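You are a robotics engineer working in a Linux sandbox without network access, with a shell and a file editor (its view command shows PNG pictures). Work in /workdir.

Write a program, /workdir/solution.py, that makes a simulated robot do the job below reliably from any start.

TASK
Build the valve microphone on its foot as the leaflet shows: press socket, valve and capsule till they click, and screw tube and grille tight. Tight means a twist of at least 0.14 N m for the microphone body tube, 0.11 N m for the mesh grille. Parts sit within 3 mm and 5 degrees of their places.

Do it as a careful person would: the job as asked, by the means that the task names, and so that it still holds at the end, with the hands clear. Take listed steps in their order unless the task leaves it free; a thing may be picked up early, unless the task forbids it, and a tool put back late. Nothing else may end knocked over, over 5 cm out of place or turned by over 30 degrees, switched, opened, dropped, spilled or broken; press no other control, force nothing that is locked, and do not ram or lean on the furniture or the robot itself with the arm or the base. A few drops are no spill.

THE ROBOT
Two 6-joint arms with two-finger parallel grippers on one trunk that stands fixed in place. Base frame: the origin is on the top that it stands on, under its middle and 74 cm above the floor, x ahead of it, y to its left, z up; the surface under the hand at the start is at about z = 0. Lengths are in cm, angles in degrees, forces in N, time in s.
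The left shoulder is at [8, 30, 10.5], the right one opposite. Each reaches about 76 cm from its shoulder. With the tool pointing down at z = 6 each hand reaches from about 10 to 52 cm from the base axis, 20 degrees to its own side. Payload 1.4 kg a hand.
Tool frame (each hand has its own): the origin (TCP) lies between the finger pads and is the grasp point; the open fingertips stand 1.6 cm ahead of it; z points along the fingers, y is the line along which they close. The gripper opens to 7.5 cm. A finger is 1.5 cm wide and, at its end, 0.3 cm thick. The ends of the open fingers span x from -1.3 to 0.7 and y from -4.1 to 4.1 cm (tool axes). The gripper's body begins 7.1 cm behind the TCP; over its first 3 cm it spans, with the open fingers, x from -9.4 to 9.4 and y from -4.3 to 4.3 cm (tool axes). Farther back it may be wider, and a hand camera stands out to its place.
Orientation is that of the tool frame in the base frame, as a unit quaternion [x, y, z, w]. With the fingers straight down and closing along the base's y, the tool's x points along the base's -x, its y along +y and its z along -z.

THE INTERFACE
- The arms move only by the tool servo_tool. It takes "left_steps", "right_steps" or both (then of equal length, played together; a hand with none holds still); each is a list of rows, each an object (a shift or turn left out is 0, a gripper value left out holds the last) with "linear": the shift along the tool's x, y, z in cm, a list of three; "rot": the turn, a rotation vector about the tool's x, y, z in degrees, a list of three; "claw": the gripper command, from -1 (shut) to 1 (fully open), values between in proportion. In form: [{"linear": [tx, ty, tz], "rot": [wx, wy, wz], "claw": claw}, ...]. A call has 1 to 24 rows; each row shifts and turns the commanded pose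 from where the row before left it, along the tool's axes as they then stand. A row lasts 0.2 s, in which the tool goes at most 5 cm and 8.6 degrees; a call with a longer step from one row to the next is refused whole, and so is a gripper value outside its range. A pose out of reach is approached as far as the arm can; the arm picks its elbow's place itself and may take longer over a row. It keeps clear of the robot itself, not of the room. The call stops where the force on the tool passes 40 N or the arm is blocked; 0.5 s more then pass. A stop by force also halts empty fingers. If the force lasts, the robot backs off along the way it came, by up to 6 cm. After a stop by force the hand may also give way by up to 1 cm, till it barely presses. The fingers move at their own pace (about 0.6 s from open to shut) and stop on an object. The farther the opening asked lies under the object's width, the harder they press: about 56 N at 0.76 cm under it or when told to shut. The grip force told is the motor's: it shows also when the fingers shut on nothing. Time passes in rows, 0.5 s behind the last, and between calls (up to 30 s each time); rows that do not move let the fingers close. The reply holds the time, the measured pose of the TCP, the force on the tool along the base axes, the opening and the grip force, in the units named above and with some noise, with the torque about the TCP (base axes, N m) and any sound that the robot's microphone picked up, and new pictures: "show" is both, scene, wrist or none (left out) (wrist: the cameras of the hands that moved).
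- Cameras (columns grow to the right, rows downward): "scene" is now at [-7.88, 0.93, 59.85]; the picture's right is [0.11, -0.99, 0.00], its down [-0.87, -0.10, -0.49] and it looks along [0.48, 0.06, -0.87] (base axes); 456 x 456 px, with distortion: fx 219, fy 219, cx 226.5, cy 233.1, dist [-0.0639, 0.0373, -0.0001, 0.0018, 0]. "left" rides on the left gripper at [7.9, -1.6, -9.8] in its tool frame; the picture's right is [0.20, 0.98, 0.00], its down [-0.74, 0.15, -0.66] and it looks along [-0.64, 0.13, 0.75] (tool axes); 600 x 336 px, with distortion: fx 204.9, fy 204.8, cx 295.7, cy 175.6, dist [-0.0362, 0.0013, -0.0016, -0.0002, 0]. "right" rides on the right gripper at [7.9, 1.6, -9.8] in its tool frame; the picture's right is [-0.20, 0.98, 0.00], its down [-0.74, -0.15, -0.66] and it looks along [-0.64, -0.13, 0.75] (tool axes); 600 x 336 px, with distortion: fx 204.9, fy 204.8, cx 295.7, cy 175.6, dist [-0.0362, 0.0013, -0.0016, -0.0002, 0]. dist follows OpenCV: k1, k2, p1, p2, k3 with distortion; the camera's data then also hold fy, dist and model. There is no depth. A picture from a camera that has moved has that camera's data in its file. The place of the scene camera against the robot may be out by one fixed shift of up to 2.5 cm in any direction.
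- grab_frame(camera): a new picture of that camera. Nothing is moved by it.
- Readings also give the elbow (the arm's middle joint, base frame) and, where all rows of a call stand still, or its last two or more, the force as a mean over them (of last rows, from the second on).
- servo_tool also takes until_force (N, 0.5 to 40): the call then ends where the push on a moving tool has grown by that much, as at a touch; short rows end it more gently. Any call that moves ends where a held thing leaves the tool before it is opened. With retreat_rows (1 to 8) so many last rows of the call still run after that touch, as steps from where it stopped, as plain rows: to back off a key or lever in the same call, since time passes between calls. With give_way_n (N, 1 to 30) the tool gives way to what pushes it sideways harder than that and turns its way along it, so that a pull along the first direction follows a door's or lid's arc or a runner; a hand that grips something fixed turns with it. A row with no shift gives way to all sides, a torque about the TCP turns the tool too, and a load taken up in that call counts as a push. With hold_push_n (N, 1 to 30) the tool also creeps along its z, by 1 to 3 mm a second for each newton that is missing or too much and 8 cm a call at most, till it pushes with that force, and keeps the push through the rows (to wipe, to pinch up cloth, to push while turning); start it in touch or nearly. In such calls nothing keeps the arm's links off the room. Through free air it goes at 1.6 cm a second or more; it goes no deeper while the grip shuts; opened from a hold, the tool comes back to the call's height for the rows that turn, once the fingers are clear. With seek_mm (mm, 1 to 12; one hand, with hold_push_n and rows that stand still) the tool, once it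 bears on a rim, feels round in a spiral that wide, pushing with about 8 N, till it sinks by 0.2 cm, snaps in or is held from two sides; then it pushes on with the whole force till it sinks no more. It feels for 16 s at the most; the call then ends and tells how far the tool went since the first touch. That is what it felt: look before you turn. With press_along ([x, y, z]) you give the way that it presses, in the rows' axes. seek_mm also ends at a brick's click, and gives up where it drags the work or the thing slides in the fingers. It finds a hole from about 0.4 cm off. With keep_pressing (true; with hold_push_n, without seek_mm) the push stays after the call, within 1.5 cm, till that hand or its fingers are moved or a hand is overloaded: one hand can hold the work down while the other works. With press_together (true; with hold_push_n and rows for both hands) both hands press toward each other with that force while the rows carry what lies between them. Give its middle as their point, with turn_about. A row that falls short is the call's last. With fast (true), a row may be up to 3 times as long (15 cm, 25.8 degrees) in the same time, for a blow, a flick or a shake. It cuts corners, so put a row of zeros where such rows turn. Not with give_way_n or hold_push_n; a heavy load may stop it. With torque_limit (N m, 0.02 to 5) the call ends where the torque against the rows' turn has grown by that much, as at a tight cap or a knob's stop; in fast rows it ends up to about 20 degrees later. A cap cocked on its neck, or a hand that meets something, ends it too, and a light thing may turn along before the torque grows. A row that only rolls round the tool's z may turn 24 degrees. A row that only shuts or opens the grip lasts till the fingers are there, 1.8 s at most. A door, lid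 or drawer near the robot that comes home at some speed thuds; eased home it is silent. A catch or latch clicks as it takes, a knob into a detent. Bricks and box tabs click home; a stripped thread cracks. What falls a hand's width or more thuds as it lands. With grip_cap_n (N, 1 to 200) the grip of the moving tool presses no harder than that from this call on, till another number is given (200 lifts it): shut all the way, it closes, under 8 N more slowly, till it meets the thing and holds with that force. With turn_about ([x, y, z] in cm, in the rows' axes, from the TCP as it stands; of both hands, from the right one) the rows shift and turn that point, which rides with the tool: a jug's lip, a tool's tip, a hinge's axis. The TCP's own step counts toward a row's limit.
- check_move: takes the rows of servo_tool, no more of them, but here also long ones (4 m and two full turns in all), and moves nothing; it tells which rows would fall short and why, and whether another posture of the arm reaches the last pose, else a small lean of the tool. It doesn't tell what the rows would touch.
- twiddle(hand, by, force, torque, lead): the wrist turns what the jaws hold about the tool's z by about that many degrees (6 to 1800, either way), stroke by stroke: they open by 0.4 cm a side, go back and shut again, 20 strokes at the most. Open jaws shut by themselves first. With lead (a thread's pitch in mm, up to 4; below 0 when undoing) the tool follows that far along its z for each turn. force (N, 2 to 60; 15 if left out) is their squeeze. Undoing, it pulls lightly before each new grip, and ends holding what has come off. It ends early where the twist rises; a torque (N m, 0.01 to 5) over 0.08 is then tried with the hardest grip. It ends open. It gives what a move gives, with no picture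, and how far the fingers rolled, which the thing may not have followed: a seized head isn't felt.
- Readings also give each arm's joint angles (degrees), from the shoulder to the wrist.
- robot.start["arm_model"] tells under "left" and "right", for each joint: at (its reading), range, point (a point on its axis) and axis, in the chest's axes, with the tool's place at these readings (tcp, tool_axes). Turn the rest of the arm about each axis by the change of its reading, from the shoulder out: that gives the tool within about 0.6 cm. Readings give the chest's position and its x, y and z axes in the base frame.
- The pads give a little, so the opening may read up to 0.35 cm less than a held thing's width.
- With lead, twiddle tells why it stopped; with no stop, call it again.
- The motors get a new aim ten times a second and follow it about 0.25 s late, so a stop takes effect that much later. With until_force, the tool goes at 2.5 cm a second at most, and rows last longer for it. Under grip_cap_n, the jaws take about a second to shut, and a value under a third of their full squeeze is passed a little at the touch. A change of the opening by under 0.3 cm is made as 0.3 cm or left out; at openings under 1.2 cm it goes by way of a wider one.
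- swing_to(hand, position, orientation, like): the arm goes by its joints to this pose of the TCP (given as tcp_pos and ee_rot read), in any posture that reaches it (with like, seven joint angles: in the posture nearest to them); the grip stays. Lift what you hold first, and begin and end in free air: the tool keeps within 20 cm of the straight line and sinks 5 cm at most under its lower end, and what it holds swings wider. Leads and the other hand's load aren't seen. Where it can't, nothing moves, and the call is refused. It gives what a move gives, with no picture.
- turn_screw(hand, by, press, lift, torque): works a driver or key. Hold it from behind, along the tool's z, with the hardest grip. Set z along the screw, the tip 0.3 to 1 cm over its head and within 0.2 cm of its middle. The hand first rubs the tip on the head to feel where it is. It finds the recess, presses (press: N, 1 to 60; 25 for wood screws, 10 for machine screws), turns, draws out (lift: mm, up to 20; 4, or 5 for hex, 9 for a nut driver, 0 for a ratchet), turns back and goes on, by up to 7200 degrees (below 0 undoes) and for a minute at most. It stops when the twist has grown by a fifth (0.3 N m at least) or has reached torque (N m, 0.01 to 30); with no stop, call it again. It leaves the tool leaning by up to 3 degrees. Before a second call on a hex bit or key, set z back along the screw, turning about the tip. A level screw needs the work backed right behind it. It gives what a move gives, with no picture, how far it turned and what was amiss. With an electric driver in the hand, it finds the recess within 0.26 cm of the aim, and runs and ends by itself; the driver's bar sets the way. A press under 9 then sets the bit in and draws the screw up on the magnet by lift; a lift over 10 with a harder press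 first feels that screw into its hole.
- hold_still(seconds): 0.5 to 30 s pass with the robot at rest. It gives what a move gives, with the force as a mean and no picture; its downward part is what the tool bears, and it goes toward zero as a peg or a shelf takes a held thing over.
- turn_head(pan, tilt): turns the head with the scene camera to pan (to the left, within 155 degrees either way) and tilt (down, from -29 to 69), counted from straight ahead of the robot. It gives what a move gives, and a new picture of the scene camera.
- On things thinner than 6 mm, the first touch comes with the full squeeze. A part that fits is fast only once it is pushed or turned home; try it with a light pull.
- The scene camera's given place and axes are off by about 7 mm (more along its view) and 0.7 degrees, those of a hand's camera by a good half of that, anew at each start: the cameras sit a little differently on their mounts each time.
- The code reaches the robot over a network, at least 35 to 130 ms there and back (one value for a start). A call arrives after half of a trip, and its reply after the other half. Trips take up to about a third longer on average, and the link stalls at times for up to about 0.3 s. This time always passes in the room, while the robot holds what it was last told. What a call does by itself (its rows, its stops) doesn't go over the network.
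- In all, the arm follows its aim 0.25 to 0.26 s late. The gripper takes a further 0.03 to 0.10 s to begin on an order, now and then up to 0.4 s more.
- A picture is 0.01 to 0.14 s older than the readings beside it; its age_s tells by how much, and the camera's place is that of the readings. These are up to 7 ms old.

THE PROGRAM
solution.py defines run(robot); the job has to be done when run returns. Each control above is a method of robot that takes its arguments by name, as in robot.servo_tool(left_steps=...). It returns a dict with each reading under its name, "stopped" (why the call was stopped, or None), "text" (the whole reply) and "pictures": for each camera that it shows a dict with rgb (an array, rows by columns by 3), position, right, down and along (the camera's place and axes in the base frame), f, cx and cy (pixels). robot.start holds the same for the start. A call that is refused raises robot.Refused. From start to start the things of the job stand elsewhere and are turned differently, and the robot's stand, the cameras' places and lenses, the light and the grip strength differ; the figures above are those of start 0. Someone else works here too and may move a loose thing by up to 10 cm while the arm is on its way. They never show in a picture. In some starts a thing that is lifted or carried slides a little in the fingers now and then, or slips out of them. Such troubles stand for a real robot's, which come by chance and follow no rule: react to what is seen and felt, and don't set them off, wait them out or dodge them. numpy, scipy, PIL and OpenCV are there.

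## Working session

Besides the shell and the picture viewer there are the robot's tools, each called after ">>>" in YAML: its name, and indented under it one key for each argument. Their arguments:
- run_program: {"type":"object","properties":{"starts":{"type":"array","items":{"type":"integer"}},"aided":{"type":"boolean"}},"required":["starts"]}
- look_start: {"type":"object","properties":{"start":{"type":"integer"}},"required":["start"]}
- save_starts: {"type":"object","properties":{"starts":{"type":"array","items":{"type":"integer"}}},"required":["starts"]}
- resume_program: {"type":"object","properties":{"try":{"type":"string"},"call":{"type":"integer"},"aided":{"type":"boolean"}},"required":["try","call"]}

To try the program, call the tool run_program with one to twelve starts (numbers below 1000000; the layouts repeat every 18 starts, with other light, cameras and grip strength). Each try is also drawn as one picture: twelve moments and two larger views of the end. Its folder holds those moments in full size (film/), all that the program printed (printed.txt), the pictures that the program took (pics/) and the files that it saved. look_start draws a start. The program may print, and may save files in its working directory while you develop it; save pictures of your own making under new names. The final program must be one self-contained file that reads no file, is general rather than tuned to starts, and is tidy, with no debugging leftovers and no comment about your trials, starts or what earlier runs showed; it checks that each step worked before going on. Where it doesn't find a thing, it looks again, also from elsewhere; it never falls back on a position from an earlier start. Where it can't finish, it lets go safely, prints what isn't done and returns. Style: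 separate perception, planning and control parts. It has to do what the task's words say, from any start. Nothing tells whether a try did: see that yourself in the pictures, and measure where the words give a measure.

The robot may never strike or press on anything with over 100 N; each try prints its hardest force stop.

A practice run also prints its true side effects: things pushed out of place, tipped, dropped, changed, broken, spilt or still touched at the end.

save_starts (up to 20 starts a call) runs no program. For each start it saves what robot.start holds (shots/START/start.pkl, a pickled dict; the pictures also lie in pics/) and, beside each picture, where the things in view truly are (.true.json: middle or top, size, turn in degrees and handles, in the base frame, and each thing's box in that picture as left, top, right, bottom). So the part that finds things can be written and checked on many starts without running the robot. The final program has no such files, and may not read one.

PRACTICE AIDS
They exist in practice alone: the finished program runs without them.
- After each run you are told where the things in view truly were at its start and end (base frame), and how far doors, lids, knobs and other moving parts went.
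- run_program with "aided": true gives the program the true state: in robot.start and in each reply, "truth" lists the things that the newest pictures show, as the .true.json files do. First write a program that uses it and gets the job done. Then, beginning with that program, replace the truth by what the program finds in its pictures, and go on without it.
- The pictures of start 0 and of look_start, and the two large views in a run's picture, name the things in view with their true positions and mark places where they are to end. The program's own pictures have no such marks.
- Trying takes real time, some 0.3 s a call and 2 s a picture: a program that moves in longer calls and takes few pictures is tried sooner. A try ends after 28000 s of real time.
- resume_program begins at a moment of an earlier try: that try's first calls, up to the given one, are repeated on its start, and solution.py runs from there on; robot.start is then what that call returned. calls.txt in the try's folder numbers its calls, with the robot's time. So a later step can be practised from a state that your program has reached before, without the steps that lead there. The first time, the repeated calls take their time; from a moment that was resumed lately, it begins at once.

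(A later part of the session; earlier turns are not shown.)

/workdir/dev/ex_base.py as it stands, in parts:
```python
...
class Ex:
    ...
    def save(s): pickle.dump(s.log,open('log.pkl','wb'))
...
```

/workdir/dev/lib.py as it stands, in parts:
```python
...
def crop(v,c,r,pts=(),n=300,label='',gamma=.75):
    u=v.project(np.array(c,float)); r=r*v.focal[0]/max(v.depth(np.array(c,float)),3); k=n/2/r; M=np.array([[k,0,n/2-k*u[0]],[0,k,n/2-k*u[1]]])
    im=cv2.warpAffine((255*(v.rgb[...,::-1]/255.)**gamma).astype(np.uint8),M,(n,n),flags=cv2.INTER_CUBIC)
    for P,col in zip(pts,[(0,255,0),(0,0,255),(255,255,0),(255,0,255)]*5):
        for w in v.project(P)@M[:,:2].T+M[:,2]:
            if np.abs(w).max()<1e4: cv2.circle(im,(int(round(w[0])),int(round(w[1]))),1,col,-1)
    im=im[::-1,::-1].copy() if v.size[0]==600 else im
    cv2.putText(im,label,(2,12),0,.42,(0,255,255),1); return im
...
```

>>> run_program:
  starts: [1000,1001,1002,1003,1004,1005,1006,1007,1008,1009,1010,1011]

```text
start 1000: the program ran to its end; ended at 1506 s after 882 calls; force stops 0; side effects: none; picture: runs/041_start1000/film.png
truly, at the start (base frame, cm): microphone foot middle [28.8, 13.8, 3.2], turned -136.0 degrees; output transformer middle [36.1, 32.6, 2.5], turned -161.0 degrees; foam pop shield middle [15.0, 13.6, 3.9], turned 21.0 degrees; valve socket middle [20.9, 32.9, 2.0], turned 131.0 degrees; glass valve middle [26.6, 31.3, 2.2], turned -124.0 degrees; microphone body tube middle [31.3, -0.1, 6.3], turned -90.0 degrees; microphone capsule middle [20.5, -6.7, 2.2], turned -91.0 degrees; mesh grille middle [35.1, -16.6, 3.5], turned 72.0 degrees; microphone leaflet middle [49.2, 11.4, 13.3], turned -89.0 degrees; microphone kit board middle [25.8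, 12.9, 0.8], turned -90.0 degrees; stickers stock case middle [68.5, -15.0, 4.0], turned 0.0 degrees; yellow kids t-shirt middle [26.2, 57.7, 2.7], its own corners (two of the hem, then the upper outer ends) [[19.3, 59.2, 0.1], [32.8, 68.7, 0.7], [33.8, 55.0, 0.2], [26.0, 56.4, 0.1]], the middle of its top edge [32.4, 54.9, 0.6], 20% lying open
truly, at the end (base frame, cm): microphone foot middle [28.8, 13.8, 3.2], turned -138.0 degrees; foam pop shield middle [28.8, 13.9, 17.6], turned 8.0 degrees; microphone body tube middle [28.8, 13.8, 9.5], turned -72.0 degrees; mesh grille middle [28.8, 13.8, 16.2], turned 74.0 degrees; yellow kids t-shirt middle [26.2, 57.7, 2.7], its own corners (two of the hem, then the upper outer ends) [[19.3, 59.2, 0.1], [32.8, 68.7, 0.7], [33.8, 55.0, 0.2], [26.0, 56.4, 0.1]], the middle of its top edge [32.4, 54.9, 0.6], 20% lying open; microphone kit board middle [25.8, 12.9, 0.8], turned -90.0 degrees; microphone leaflet middle [49.2, 11.4, 13.3], turned -89.0 degrees
The socket has clicked home.
The valve has clicked home.
The tube is tight: the torque has risen by 0.34 N m after 3.1 turns.
The capsule has clicked home.
The grille is tight: the torque has risen by 0.39 N m after 3.1 turns.
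The microphone is built.

start 1001: the program ran to its end; ended at 1543 s after 901 calls; force stops 0; side effects: none; picture: runs/041_start1001/film.png
truly, at the start (base frame, cm): microphone foot middle [28.3, 7.2, 3.2], turned 12.0 degrees; output transformer middle [40.0, 23.2, 2.5], turned -167.0 degrees; foam pop shield middle [15.4, -21.3, 3.3], turned 66.0 degrees; valve socket middle [32.3, 18.0, 2.0], turned 115.0 degrees; glass valve middle [26.8, 23.2, 2.2], turned 135.0 degrees; microphone body tube middle [35.5, -12.4, 3.5], turned 32.0 degrees; microphone capsule middle [16.9, -0.8, 1.5], turned -174.0 degrees; mesh grille middle [32.5, -25.2, 3.5], turned -69.0 degrees; yellow kids t-shirt middle [31.2, 47.7, 2.7], its own corners (two of the hem, then the upper outer ends) [[24.3, 49.2, 0.1], [37.8, 58.7, 0.7], [38.8, 45.0, 0.2], [31.0, 46.4, 0.1]], the middle of its top edge [37.4, 44.9, 0.6], 20% lying open; microphone leaflet middle [54.8, 5.2, 13.3], turned -90.0 degrees; microphone kit board middle [30.8, 2.9, 0.8], turned -90.0 degrees; stickers stock case middle [73.5, -25.0, 4.0], turned 0.0 degrees
truly, at the end (base frame, cm): microphone foot middle [28.3, 7.2, 3.2], turned 10.0 degrees; foam pop shield middle [28.4, 7.1, 17.6], turned -179.0 degrees; microphone body tube middle [28.3, 7.2, 9.5], turned -153.0 degrees; mesh grille middle [28.3, 7.2, 16.2], turned -90.0 degrees; yellow kids t-shirt middle [31.2, 47.7, 2.7], its own corners (two of the hem, then the upper outer ends) [[24.3, 49.2, 0.1], [37.8, 58.7, 0.7], [38.8, 45.0, 0.2], [31.0, 46.4, 0.1]], the middle of its top edge [37.4, 44.9, 0.6], 20% lying open
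The socket has clicked home.
The valve has clicked home.
The tube is tight: the torque has risen by 0.37 N m after 3.2 turns.
While fitting the capsule: the capsule is not where it was.
While fitting the capsule: the capsule has not gone in.
The capsule has clicked home.
The grille is tight: the torque has risen by 0.38 N m after 3.0 turns.
The microphone is built.

start 1002: the program ran to its end; ended at 1665 s after 958 calls; force stops 0; side effects: none; picture: runs/041_start1002/film.png
truly, at the start (base frame, cm): microphone foot middle [30.8, -2.1, 3.2], turned -90.0 degrees; output transformer middle [26.0, 18.1, 2.5], turned 66.0 degrees; foam pop shield middle [26.2, -26.1, 3.9], turned 93.0 degrees; valve socket middle [34.5, 14.0, 2.0], turned -54.0 degrees; glass valve middle [34.4, 19.2, 2.2], turned 170.0 degrees; microphone body tube middle [34.3, -18.3, 3.5], turned 99.0 degrees; microphone capsule middle [16.8, -0.4, 1.1], turned 94.0 degrees; mesh grille middle [33.8, -27.2, 3.5], turned -35.0 degrees; yellow kids t-shirt middle [31.2, 42.7, 2.7], its own corners (two of the hem, then the upper outer ends) [[24.3, 44.2, 0.1], [37.8, 53.7, 0.7], [38.8, 40.0, 0.2], [31.0, 41.4, 0.1]], the middle of its top edge [37.4, 39.9, 0.6], 20% lying open; microphone kit board middle [30.8, -2.1, 0.8], turned -90.0 degrees; microphone leaflet middle [54.6, -1.5, 13.3], turned -91.0 degrees; stickers stock case middle [73.5, -30.0, 4.0], turned 0.0 degrees
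truly, at the end (base frame, cm): microphone foot middle [30.9, -2.1, 3.2], turned -91.0 degrees; foam pop shield middle [30.9, -2.2, 17.6], turned 124.0 degrees; microphone body tube middle [30.9, -2.1, 9.5], turned 151.0 degrees; mesh grille middle [30.9, -2.1, 16.2], turned 57.0 degrees; yellow kids t-shirt middle [31.2, 42.7, 2.7], its own corners (two of the hem, then the upper outer ends) [[24.3, 44.2, 0.1], [37.8, 53.7, 0.7], [38.8, 40.0, 0.2], [31.0, 41.4, 0.1]], the middle of its top edge [37.4, 39.9, 0.6], 20% lying open
While fitting the transformer: the transformer cannot be lined up.
The socket has clicked home.
The valve has clicked home.
The tube is tight: the torque has risen by 0.27 N m after 3.1 turns.
The capsule has clicked home.
The grille is tight: the torque has risen by 0.39 N m after 3.1 turns.
While fitting the foam: the foam is not where it was.
While fitting the foam: the right arm was stopped in row 7 (right hand): the held thing left the tool; the commanded pose is now the measured one.
The microphone is built.

start 1003: the program ran to its end; ended at 1514 s after 915 calls; force stops 0; side effects: none; picture: runs/041_start1003/film.png
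truly, at the start (base frame, cm): microphone foot middle [27.4, 14.5, 3.2], turned -14.0 degrees; output transformer middle [31.2, 29.1, 2.5], turned 161.0 degrees; foam pop shield middle [20.4, -10.8, 3.9], turned -76.0 degrees; valve socket middle [39.8, 20.9, 2.0], turned 135.0 degrees; glass valve middle [25.8, 29.4, 2.2], turned 46.0 degrees; microphone body tube middle [39.2, -6.7, 3.5], turned -147.0 degrees; microphone capsule middle [16.3, 0.4, 1.1], turned 16.0 degrees; mesh grille middle [39.2, -15.7, 3.5], turned -88.0 degrees; microphone kit board middle [30.8, 12.9, 0.8], turned -90.0 degrees; microphone leaflet middle [54.2, 11.6, 13.3], turned -89.0 degrees; yellow kids t-shirt middle [31.2, 57.7, 2.7], its own corners (two of the hem, then the upper outer ends) [[24.3, 59.2, 0.1], [37.8, 68.7, 0.7], [38.8, 55.0, 0.2], [31.0, 56.4, 0.1]], the middle of its top edge [37.4, 54.9, 0.6], 20% lying open; stickers stock case middle [73.5, -15.0, 4.0], turned 0.0 degrees
truly, at the end (base frame, cm): microphone foot middle [27.4, 14.4, 3.2], turned -16.0 degrees; foam pop shield middle [27.4, 14.4, 17.6], turned 1.0 degrees; microphone body tube middle [27.4, 14.4, 9.5], turned 176.0 degrees; mesh grille middle [27.4, 14.4, 16.2], turned -50.0 degrees; yellow kids t-shirt middle [31.2, 57.7, 2.7], its own corners (two of the hem, then the upper outer ends) [[24.3, 59.2, 0.1], [37.8, 68.7, 0.7], [38.8, 55.0, 0.2], [31.0, 56.4, 0.1]], the middle of its top edge [37.4, 54.9, 0.6], 20% lying open; microphone kit board middle [30.8, 12.9, 0.8], turned -90.0 degrees
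The socket has clicked home.
The valve has clicked home.
The tube is tight: the torque has risen by 0.33 N m after 3.1 turns.
The capsule has clicked home.
The grille is tight: the torque has risen by 0.56 N m after 3.0 turns.
While fitting the foam: the foam has not gone in.
The microphone is built.

start 1004: the program ran to its end; ended at 1433 s after 852 calls; force stops 0; side effects: none; picture: runs/041_start1004/film.png
truly, at the start (base frame, cm): microphone foot middle [26.2, 4.0, 3.2], turned 164.0 degrees; output transformer middle [40.2, 1.7, 2.5], turned -41.0 degrees; foam pop shield middle [15.3, -16.5, 3.2], turned -23.0 degrees; valve socket middle [32.0, -7.0, 2.0], turned -72.0 degrees; glass valve middle [26.4, -13.2, 2.2], turned -179.0 degrees; microphone body tube middle [40.1, -18.5, 3.5], turned -134.0 degrees; microphone capsule middle [21.3, -7.8, 2.2], turned -144.0 degrees; mesh grille middle [29.3, -28.3, 3.5], turned -6.0 degrees; yellow kids t-shirt middle [31.2, 47.7, 2.7], its own corners (two of the hem, then the upper outer ends) [[24.3, 49.2, 0.1], [37.8, 58.7, 0.7], [38.8, 45.0, 0.2], [31.0, 46.4, 0.1]], the middle of its top edge [37.4, 44.9, 0.6], 20% lying open; microphone kit board middle [30.8, 2.9, 0.8], turned -90.0 degrees; microphone leaflet middle [54.1, 0.2, 13.3], turned -91.0 degrees; stickers stock case middle [73.5, -25.0, 4.0], turned 0.0 degrees
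truly, at the end (base frame, cm): microphone foot middle [26.2, 4.0, 3.2], turned 162.0 degrees; foam pop shield middle [26.2, 3.9, 17.6], turned 8.0 degrees; microphone body tube middle [26.2, 4.0, 9.5], turned -24.0 degrees; mesh grille middle [26.2, 4.0, 16.2], turned 54.0 degrees; yellow kids t-shirt middle [31.2, 47.7, 2.7], its own corners (two of the hem, then the upper outer ends) [[24.3, 49.2, 0.1], [37.8, 58.7, 0.7], [38.8, 45.0, 0.2], [31.0, 46.4, 0.1]], the middle of its top edge [37.4, 44.9, 0.6], 20% lying open
The socket has clicked home.
The valve has clicked home.
The tube is tight: the torque has risen by 0.36 N m after 3.1 turns.
The capsule has clicked home.
The grille is tight: the torque has risen by 0.36 N m after 3.1 turns.
The microphone is built.

start 1005: the program ran to its end; ended at 1850 s after 1091 calls; force stops 0; side effects: none; picture: runs/041_start1005/film.png
truly, at the start (base frame, cm): microphone foot middle [28.6, 13.3, 3.2], turned 149.0 degrees; output transformer middle [41.1, 27.9, 2.5], turned 45.0 degrees; foam pop shield middle [20.0, -8.4, 3.9], turned -23.0 degrees; valve socket middle [25.9, 29.1, 2.0], turned -63.0 degrees; glass valve middle [40.8, 14.0, 2.2], turned 119.0 degrees; microphone body tube middle [38.4, -0.4, 3.5], turned 99.0 degrees; microphone capsule middle [15.6, 1.2, 1.7], turned 86.0 degrees; mesh grille middle [24.7, -17.7, 3.5], turned 73.0 degrees; microphone leaflet middle [54.7, 22.9, 13.3], turned -91.0 degrees; microphone kit board middle [30.8, 12.9, 0.8], turned -90.0 degrees; yellow kids t-shirt middle [31.2, 57.7, 2.7], its own corners (two of the hem, then the upper outer ends) [[24.3, 59.2, 0.1], [37.8, 68.7, 0.7], [38.8, 55.0, 0.2], [31.0, 56.4, 0.1]], the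 middle of its top edge [37.4, 54.9, 0.6], 20% lying open; stickers stock case middle [73.5, -15.0, 4.0], turned 0.0 degrees
truly, at the end (base frame, cm): microphone foot middle [28.7, 13.3, 3.2], turned 148.0 degrees; foam pop shield middle [28.8, 13.3, 17.6], turned -14.0 degrees; microphone body tube middle [28.7, 13.3, 9.5], turned -176.0 degrees; mesh grille middle [28.7, 13.3, 16.2], turned 94.0 degrees; yellow kids t-shirt middle [31.2, 57.7, 2.7], its own corners (two of the hem, then the upper outer ends) [[24.3, 59.2, 0.1], [37.8, 68.7, 0.7], [38.8, 55.0, 0.2], [31.0, 56.4, 0.1]], the middle of its top edge [37.4, 54.9, 0.6], 20% lying open; microphone leaflet middle [54.7, 22.9, 13.3], turned -91.0 degrees; microphone kit board middle [30.8, 12.9, 0.8], turned -90.0 degrees
The socket has clicked home.
While fitting the valve: the valve is not where it was.
The valve has clicked home.
The tube is tight: the torque has risen by 0.35 N m after 3.1 turns.
The capsule has clicked home.
The grille is tight: the torque has risen by 0.28 N m after 3.1 turns.
The microphone is built.

start 1006: the program ran to its end; ended at 1378 s after 855 calls; force stops 0; side effects: none; picture: runs/041_start1006/film.png
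truly, at the start (base frame, cm): microphone foot middle [27.9, 1.4, 3.2], turned -73.0 degrees; output transformer middle [30.5, 19.0, 2.5], turned -166.0 degrees; foam pop shield middle [16.3, -19.7, 3.9], turned 1.0 degrees; valve socket middle [21.5, 24.3, 2.0], turned 93.0 degrees; glass valve middle [25.4, 16.0, 2.2], turned 27.0 degrees; microphone body tube middle [26.7, -12.9, 3.5], turned 86.0 degrees; microphone capsule middle [10.9, 5.5, 1.1], turned 86.0 degrees; mesh grille middle [28.6, -29.0, 3.5], turned -155.0 degrees; yellow kids t-shirt middle [26.2, 47.7, 2.7], its own corners (two of the hem, then the upper outer ends) [[19.3, 49.2, 0.1], [32.8, 58.7, 0.7], [33.8, 45.0, 0.2], [26.0, 46.4, 0.1]], the middle of its top edge [32.4, 44.9, 0.6], 20% lying open; microphone leaflet middle [49.5, 3.0, 13.3], turned -91.0 degrees; stickers stock case middle [68.5, -25.0, 4.0], turned 0.0 degrees; microphone kit board middle [25.8, 2.9, 0.8], turned -90.0 degrees
truly, at the end (base frame, cm): microphone foot middle [27.9, 1.2, 3.2], turned -76.0 degrees; foam pop shield middle [27.9, 1.2, 17.6], turned 41.0 degrees; microphone body tube middle [27.9, 1.2, 9.5], turned -155.0 degrees; mesh grille middle [27.9, 1.2, 16.2], turned -162.0 degrees; yellow kids t-shirt middle [26.2, 47.7, 2.7], its own corners (two of the hem, then the upper outer ends) [[19.3, 49.2, 0.1], [32.8, 58.7, 0.7], [33.8, 45.0, 0.2], [26.0, 46.4, 0.1]], the middle of its top edge [32.4, 44.9, 0.6], 20% lying open
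The socket has clicked home.
The valve has clicked home.
The tube is tight: the torque has risen by 0.33 N m after 3.3 turns.
The capsule has clicked home.
The grille is tight: the torque has risen by 0.56 N m after 3.1 turns.
The microphone is built.

start 1007: the program ran to its end; ended at 1539 s after 872 calls; force stops 0; side effects: none; picture: runs/041_start1007/film.png
truly, at the start (base frame, cm): microphone foot middle [29.1, 2.8, 3.2], turned -90.0 degrees; output transformer middle [38.2, 23.5, 2.5], turned 20.0 degrees; foam pop shield middle [17.5, -14.9, 3.9], turned 32.0 degrees; valve socket middle [29.1, 15.4, 2.0], turned 104.0 degrees; glass valve middle [29.5, 21.0, 2.2], turned 93.0 degrees; microphone body tube middle [29.9, -10.1, 3.5], turned -145.0 degrees; microphone capsule middle [18.2, -7.0, 2.2], turned 71.0 degrees; mesh grille middle [31.2, -19.7, 3.5], turned -114.0 degrees; yellow kids t-shirt middle [31.2, 47.7, 2.7], its own corners (two of the hem, then the upper outer ends) [[24.3, 49.2, 0.1], [37.8, 58.7, 0.7], [38.8, 45.0, 0.2], [31.0, 46.4, 0.1]], the middle of its top edge [37.4, 44.9, 0.6], 20% lying open; microphone leaflet middle [53.9, 2.9, 13.3], turned -90.0 degrees; microphone kit board middle [29.1, 2.8, 0.8], turned -90.0 degrees; stickers stock case middle [73.5, -25.0, 4.0], turned 0.0 degrees
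truly, at the end (base frame, cm): microphone foot middle [29.2, 2.9, 3.2], turned -92.0 degrees; foam pop shield middle [29.2, 2.8, 17.6], turned 63.0 degrees; microphone body tube middle [29.2, 2.9, 9.5], turned -96.0 degrees; mesh grille middle [29.2, 2.9, 16.2], turned -92.0 degrees; yellow kids t-shirt middle [31.2, 47.7, 2.7], its own corners (two of the hem, then the upper outer ends) [[24.3, 49.2, 0.1], [37.8, 58.7, 0.7], [38.8, 45.0, 0.2], [31.0, 46.4, 0.1]], the middle of its top edge [37.4, 44.9, 0.6], 20% lying open
While fitting the transformer: the transformer is not where it was.
While fitting the transformer: the tube is not where it was.
While fitting the socket: the tube is not where it was.
The socket has clicked home.
The valve has clicked home.
The tube is tight: the torque has risen by 0.37 N m after 3.1 turns.
The capsule has clicked home.
The grille is tight: the torque has risen by 0.31 N m after 3.0 turns.
The microphone is built.

start 1008: the program ran to its end; ended at 1609 s after 991 calls; force stops 0; side effects: none; picture: runs/041_start1008/film.png
truly, at the start (base frame, cm): microphone foot middle [26.9, 11.1, 3.2], turned -102.0 degrees; output transformer middle [38.9, 31.8, 2.5], turned 127.0 degrees; foam pop shield middle [15.9, -6.4, 3.3], turned -170.0 degrees; valve socket middle [32.8, 25.8, 2.0], turned 16.0 degrees; glass valve middle [39.2, 8.4, 2.2], turned -174.0 degrees; microphone body tube middle [27.0, -8.8, 3.5], turned -179.0 degrees; microphone capsule middle [15.7, 10.0, 1.1], turned 101.0 degrees; mesh grille middle [32.5, -19.2, 3.5], turned 0.0 degrees; microphone kit board middle [30.8, 12.9, 0.8], turned -90.0 degrees; microphone leaflet middle [54.6, 10.8, 13.3], turned -90.0 degrees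; yellow kids t-shirt middle [31.2, 57.7, 2.7], its own corners (two of the hem, then the upper outer ends) [[24.3, 59.2, 0.1], [37.8, 68.7, 0.7], [38.8, 55.0, 0.2], [31.0, 56.4, 0.1]], the middle of its top edge [37.4, 54.9, 0.6], 20% lying open; stickers stock case middle [73.5, -15.0, 4.0], turned 0.0 degrees
truly, at the end (base frame, cm): microphone foot middle [26.8, 11.2, 3.2], turned -103.0 degrees; foam pop shield middle [26.9, 11.2, 17.6], turned -95.0 degrees; microphone body tube middle [26.8, 11.2, 9.5], turned -119.0 degrees; mesh grille middle [26.8, 11.2, 16.2], turned -13.0 degrees; yellow kids t-shirt middle [31.2, 57.7, 2.7], its own corners (two of the hem, then the upper outer ends) [[24.3, 59.2, 0.1], [37.8, 68.7, 0.7], [38.8, 55.0, 0.2], [31.0, 56.4, 0.1]], the middle of its top edge [37.4, 54.9, 0.6], 20% lying open; microphone kit board middle [30.8, 12.9, 0.8], turned -90.0 degrees
While fitting the transformer: the transformer is not where it was.
The socket has clicked home.
The valve has clicked home.
The tube is tight: the torque has risen by 0.41 N m after 3.1 turns.
The capsule has clicked home.
The grille is tight: the torque has risen by 0.40 N m after 3.1 turns.
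The microphone is built.

start 1009: the program ran to its end; ended at 1521 s after 953 calls; force stops 0; side effects: none; picture: runs/041_start1009/film.png
truly, at the start (base frame, cm): microphone foot middle [28.3, -1.3, 3.2], turned 90.0 degrees; output transformer middle [27.4, 23.1, 2.5], turned 102.0 degrees; foam pop shield middle [25.3, -14.6, 3.9], turned -90.0 degrees; valve socket middle [37.0, 24.0, 2.0], turned 108.0 degrees; glass valve middle [39.4, 6.1, 2.2], turned 71.0 degrees; microphone body tube middle [39.1, -1.8, 3.5], turned -130.0 degrees; microphone capsule middle [19.6, 10.9, 2.2], turned 46.0 degrees; mesh grille middle [37.5, -23.7, 3.5], turned 177.0 degrees; microphone leaflet middle [53.9, 7.9, 13.3], turned -90.0 degrees; microphone kit board middle [30.8, 7.9, 0.8], turned -90.0 degrees; yellow kids t-shirt middle [31.2, 52.7, 2.7], its own corners (two of the hem, then the upper outer ends) [[24.3, 54.2, 0.1], [37.8, 63.7, 0.7], [38.8, 50.0, 0.2], [31.0, 51.4, 0.1]], the middle of its top edge [37.4, 49.9, 0.6], 20% lying open; stickers stock case middle [73.5, -20.0, 4.0], turned 0.0 degrees
truly, at the end (base frame, cm): microphone foot middle [28.3, -1.3, 3.2], turned 89.0 degrees; foam pop shield middle [28.4, -1.3, 17.6], turned -81.0 degrees; microphone body tube middle [28.3, -1.3, 9.5], turned -56.0 degrees; mesh grille middle [28.3, -1.3, 16.2], turned -141.0 degrees; yellow kids t-shirt middle [31.2, 52.7, 2.7], its own corners (two of the hem, then the upper outer ends) [[24.3, 54.2, 0.1], [37.8, 63.7, 0.7], [38.8, 50.0, 0.2], [31.0, 51.4, 0.1]], the middle of its top edge [37.4, 49.9, 0.6], 20% lying open; microphone kit board middle [30.8, 7.9, 0.8], turned -90.0 degrees
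The socket has clicked home.
The valve has clicked home.
The tube is tight: the torque has risen by 0.36 N m after 3.1 turns.
The capsule has clicked home.
The grille is tight: the torque has risen by 0.45 N m after 3.0 turns.
The microphone is built.

start 1010: the program ran to its end; ended at 1498 s after 883 calls; force stops 0; side effects: none; picture: runs/041_start1010/film.png
truly, at the start (base frame, cm): microphone foot middle [25.7, 13.8, 3.2], turned 171.0 degrees; output transformer middle [33.3, 25.9, 2.5], turned -27.0 degrees; foam pop shield middle [12.4, -9.2, 3.3], turned 70.0 degrees; valve socket middle [38.0, 3.5, 2.0], turned -179.0 degrees; glass valve middle [27.0, 31.8, 2.2], turned 90.0 degrees; microphone body tube middle [36.4, 12.7, 3.5], turned 152.0 degrees; microphone capsule middle [20.1, -5.0, 2.2], turned 87.0 degrees; mesh grille middle [27.4, -19.0, 3.5], turned -163.0 degrees; microphone leaflet middle [54.4, 15.6, 13.3], turned -89.0 degrees; microphone kit board middle [29.0, 11.9, 0.8], turned -94.0 degrees; yellow kids t-shirt middle [31.2, 57.7, 2.7], its own corners (two of the hem, then the upper outer ends) [[24.3, 59.2, 0.1], [37.8, 68.7, 0.7], [38.8, 55.0, 0.2], [31.0, 56.4, 0.1]], the middle of its top edge [37.4, 54.9, 0.6], 20% lying open; stickers stock case middle [73.5, -15.0, 4.0], turned 0.0 degrees
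truly, at the end (base frame, cm): microphone foot middle [25.7, 13.7, 3.2], turned 169.0 degrees; foam pop shield middle [25.8, 13.6, 17.6], turned -31.0 degrees; microphone body tube middle [25.7, 13.7, 9.5], turned 80.0 degrees; mesh grille middle [25.7, 13.7, 16.2], turned -135.0 degrees; yellow kids t-shirt middle [31.2, 57.7, 2.7], its own corners (two of the hem, then the upper outer ends) [[24.3, 59.2, 0.1], [37.8, 68.7, 0.7], [38.8, 55.0, 0.2], [31.0, 56.4, 0.1]], the middle of its top edge [37.4, 54.9, 0.6], 20% lying open; microphone kit board middle [29.0, 11.8, 0.8], turned -94.0 degrees; microphone leaflet middle [54.4, 15.6, 13.3], turned -89.0 degrees
The socket has clicked home.
While fitting the valve: the valve is not where it was.
The valve has clicked home.
The tube is tight: the torque has risen by 0.33 N m after 3.1 turns.
The capsule has clicked home.
The grille is tight: the torque has risen by 0.52 N m after 3.0 turns.
The microphone is built.

start 1011: the program ran to its end; ended at 1512 s after 912 calls; force stops 0; side effects: none; picture: runs/041_start1011/film.png
truly, at the start (base frame, cm): microphone foot middle [26.0, 12.8, 3.2], turned 162.0 degrees; output transformer middle [40.7, 8.5, 2.5], turned -109.0 degrees; foam pop shield middle [25.9, -11.2, 3.9], turned 165.0 degrees; valve socket middle [25.7, 32.2, 2.0], turned 144.0 degrees; glass valve middle [36.5, 13.8, 2.2], turned -48.0 degrees; microphone body tube middle [32.2, -1.4, 3.5], turned 12.0 degrees; microphone capsule middle [21.9, 1.1, 2.2], turned -112.0 degrees; mesh grille middle [41.5, -16.6, 3.5], turned 39.0 degrees; microphone leaflet middle [53.9, 12.9, 13.3], turned -90.0 degrees; microphone kit board middle [30.8, 12.9, 0.8], turned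 -90.0 degrees; yellow kids t-shirt middle [31.2, 57.7, 2.7], its own corners (two of the hem, then the upper outer ends) [[24.3, 59.2, 0.1], [37.8, 68.7, 0.7], [38.8, 55.0, 0.2], [31.0, 56.4, 0.1]], the middle of its top edge [37.4, 54.9, 0.6], 20% lying open; stickers stock case middle [73.5, -15.0, 4.0], turned 0.0 degrees
truly, at the end (base frame, cm): microphone foot middle [25.9, 12.7, 3.2], turned 161.0 degrees; foam pop shield middle [26.0, 12.7, 17.6], turned 177.0 degrees; microphone body tube middle [25.9, 12.7, 9.5], turned -144.0 degrees; mesh grille middle [25.9, 12.7, 16.2], turned 76.0 degrees; yellow kids t-shirt middle [31.2, 57.7, 2.7], its own corners (two of the hem, then the upper outer ends) [[24.3, 59.2, 0.1], [37.8, 68.7, 0.7], [38.8, 55.0, 0.2], [31.0, 56.4, 0.1]], the middle of its top edge [37.4, 54.9, 0.6], 20% lying open; microphone kit board middle [30.8, 12.9, 0.8], turned -90.0 degrees; microphone leaflet middle [53.9, 12.9, 13.3], turned -90.0 degrees
While fitting the transformer: the tube is not where it was.
The socket has clicked home.
The valve has clicked home.
The tube is tight: the torque has risen by 0.27 N m after 3.1 turns.
The capsule has clicked home.
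The grille is tight: the torque has risen by 0.29 N m after 3.1 turns.
The microphone is built.
```

View /workdir/runs/041_start1002/film.png

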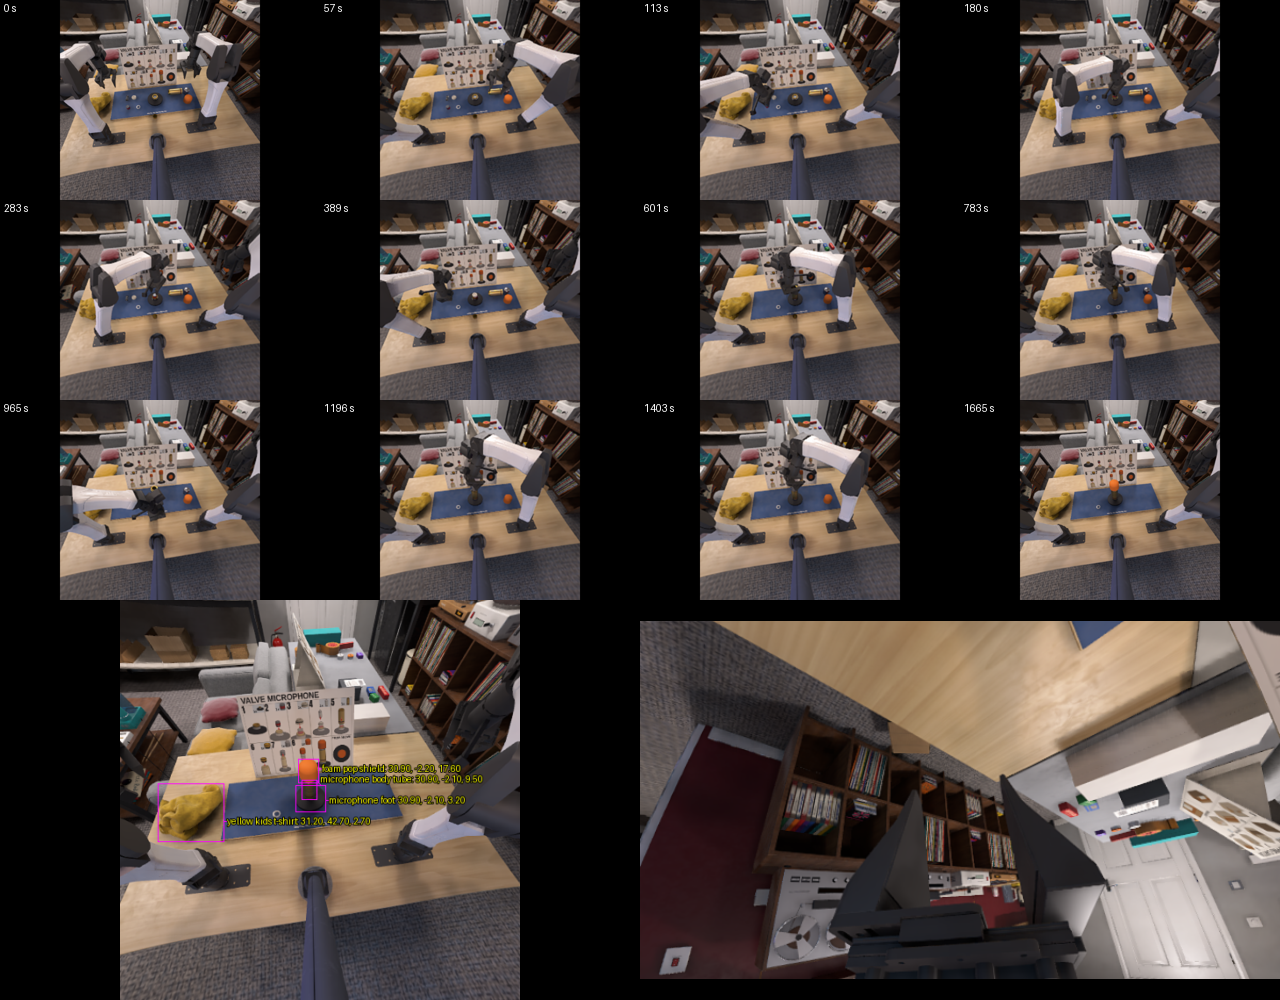

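```bash
cd /workdir; ls runs/041_start1002 runs/041_start1002/film; ls runs/041_start1002/pics | tail -6; cat runs/041_start1002/printed.txt; python -c "
from PIL import Image; import glob
print(Image.open('runs/041_start1002/film.png').size,[ (f,Image.open(f).size) for f in sorted(glob.glob('runs/041_start1002/film/*.png'))[-3:]])"
```

```text
runs/041_start1002:
calls.txt
film
film.png
pics
printed.txt
solution.py

runs/041_start1002/film:
00_0s.png
01_57s.png
02_113s.png
03_180s.png
04_283s.png
05_389s.png
06_601s.png
07_783s.png
08_965s.png
09_1196s.png
10_1403s.png
11_1665s.png
996_right.json
996_right.png
998_left.json
998_left.png
998_right.json
998_right.png
While fitting the transformer: the transformer cannot be lined up.
The socket has clicked home.
The valve has clicked home.
The tube is tight: the torque has risen by 0.27 N m after 3.1 turns.
The capsule has clicked home.
The grille is tight: the torque has risen by 0.39 N m after 3.1 turns.
While fitting the foam: the foam is not where it was.
While fitting the foam: the right arm was stopped in row 7 (right hand): the held thing left the tool; the commanded pose is now the measured one.
The microphone is built.
(1280, 1000) [('runs/041_start1002/film/09_1196s.png', (640, 400)), ('runs/041_start1002/film/10_1403s.png', (640, 400)), ('runs/041_start1002/film/11_1665s.png', (640, 400))]
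```

```bash
cd /workdir; python - <<'P'
from PIL import Image, ImageDraw; import glob
out=Image.new('RGB',(4*400,3*260))
for k,r in enumerate(sorted(glob.glob('runs/041_*'))):
    im=Image.open(sorted(glob.glob(r+'/film/*.png'))[-1]).convert('RGB').crop((200,110,440,266)).resize((400,260),Image.LANCZOS)
    ImageDraw.Draw(im).text((4,4),r[-4:],fill=(255,255,0)); out.paste(im,(k%4*400,k//4*260))
out.save('/tmp/a.png')
P
ls runs/041_start1002/pics/*.png | wc -l; ls -v runs/041_start1002/pics | grep png | tail -50 | tr '\n' ' '; tail -3 runs/041_start1002/calls.txt; grep -v servo_tool runs/041_start1002/calls.txt | head
```

```text
172
674_right.png 676_left.png 676_right.png 680_left.png 680_right.png 683_left.png 683_right.png 686_left.png 686_right.png 692_right.png 693_right.png 695_right.png 698_right.png 719_right.png 742_right.png 763_right.png 788_right.png 812_right.png 835_right.png 858_right.png 881_right.png 905_right.png 916_right.png 923_right.png 936_left.png 943_right.png 946_right.png 948_right.png 950_right.png 954_right.png 959_left.png 959_right.png 964_right.png 971_left.png 972_left.png 976_left.png 981_left.png 990_left.png 996_left.png 996_right.png 998_left.png 998_right.png 1000_left.png 1000_right.png 1006_left.png 1006_right.png 1013_left.png 1013_right.png 1016_left.png 1016_right.png 956 1655.7 s servo_tool
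957 1660.5 s servo_tool
958 1665.1 s servo_tool
```

View /tmp/a.png

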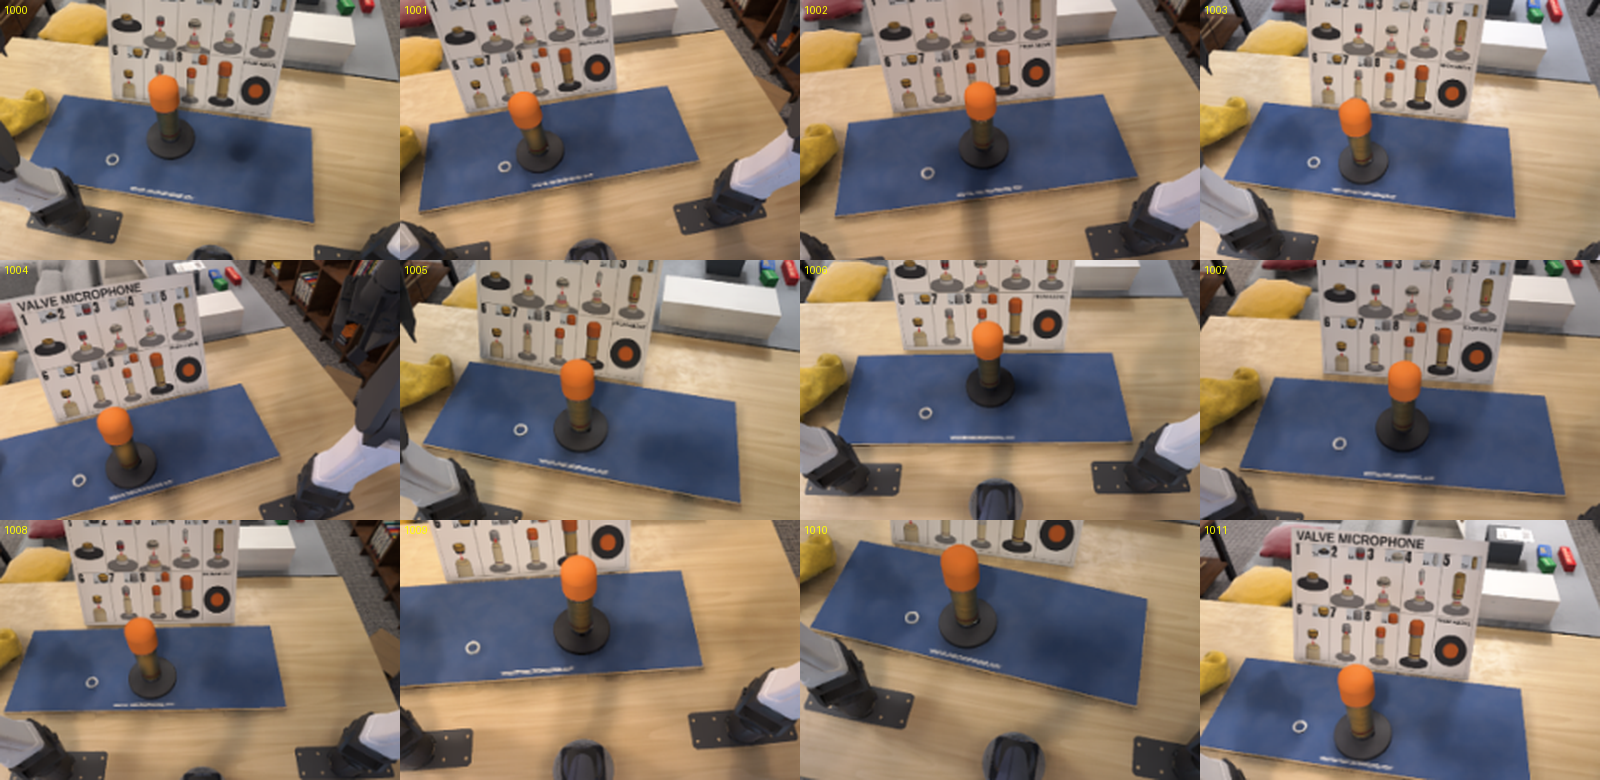

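```bash
cd /workdir; cat > dev/pm.py <<'P'
import sys,glob,os
from PIL import Image, ImageDraw
run,a,b=sys.argv[1],int(sys.argv[2]),int(sys.argv[3])
fs=sorted([f for f in glob.glob(f'/workdir/runs/{run}/pics/*.png') if a<=int(os.path.basename(f).split('_')[0])<=b],key=lambda f:(int(os.path.basename(f).split('_')[0]),f))
out=Image.new('RGB',(4*400,(len(fs)+3)//4*224))
for k,f in enumerate(fs):
    im=Image.open(f).convert('RGB'); im=(im.rotate(180) if im.size[0]==600 else im).resize((400,224)); ImageDraw.Draw(im).text((4,4),os.path.basename(f),fill=(255,255,0)); out.paste(im,(k%4*400,k//4*224))
out.save('/tmp/a.png')
P
python dev/pm.py 041_start1002 936 1016
```

```text
(no output)
```

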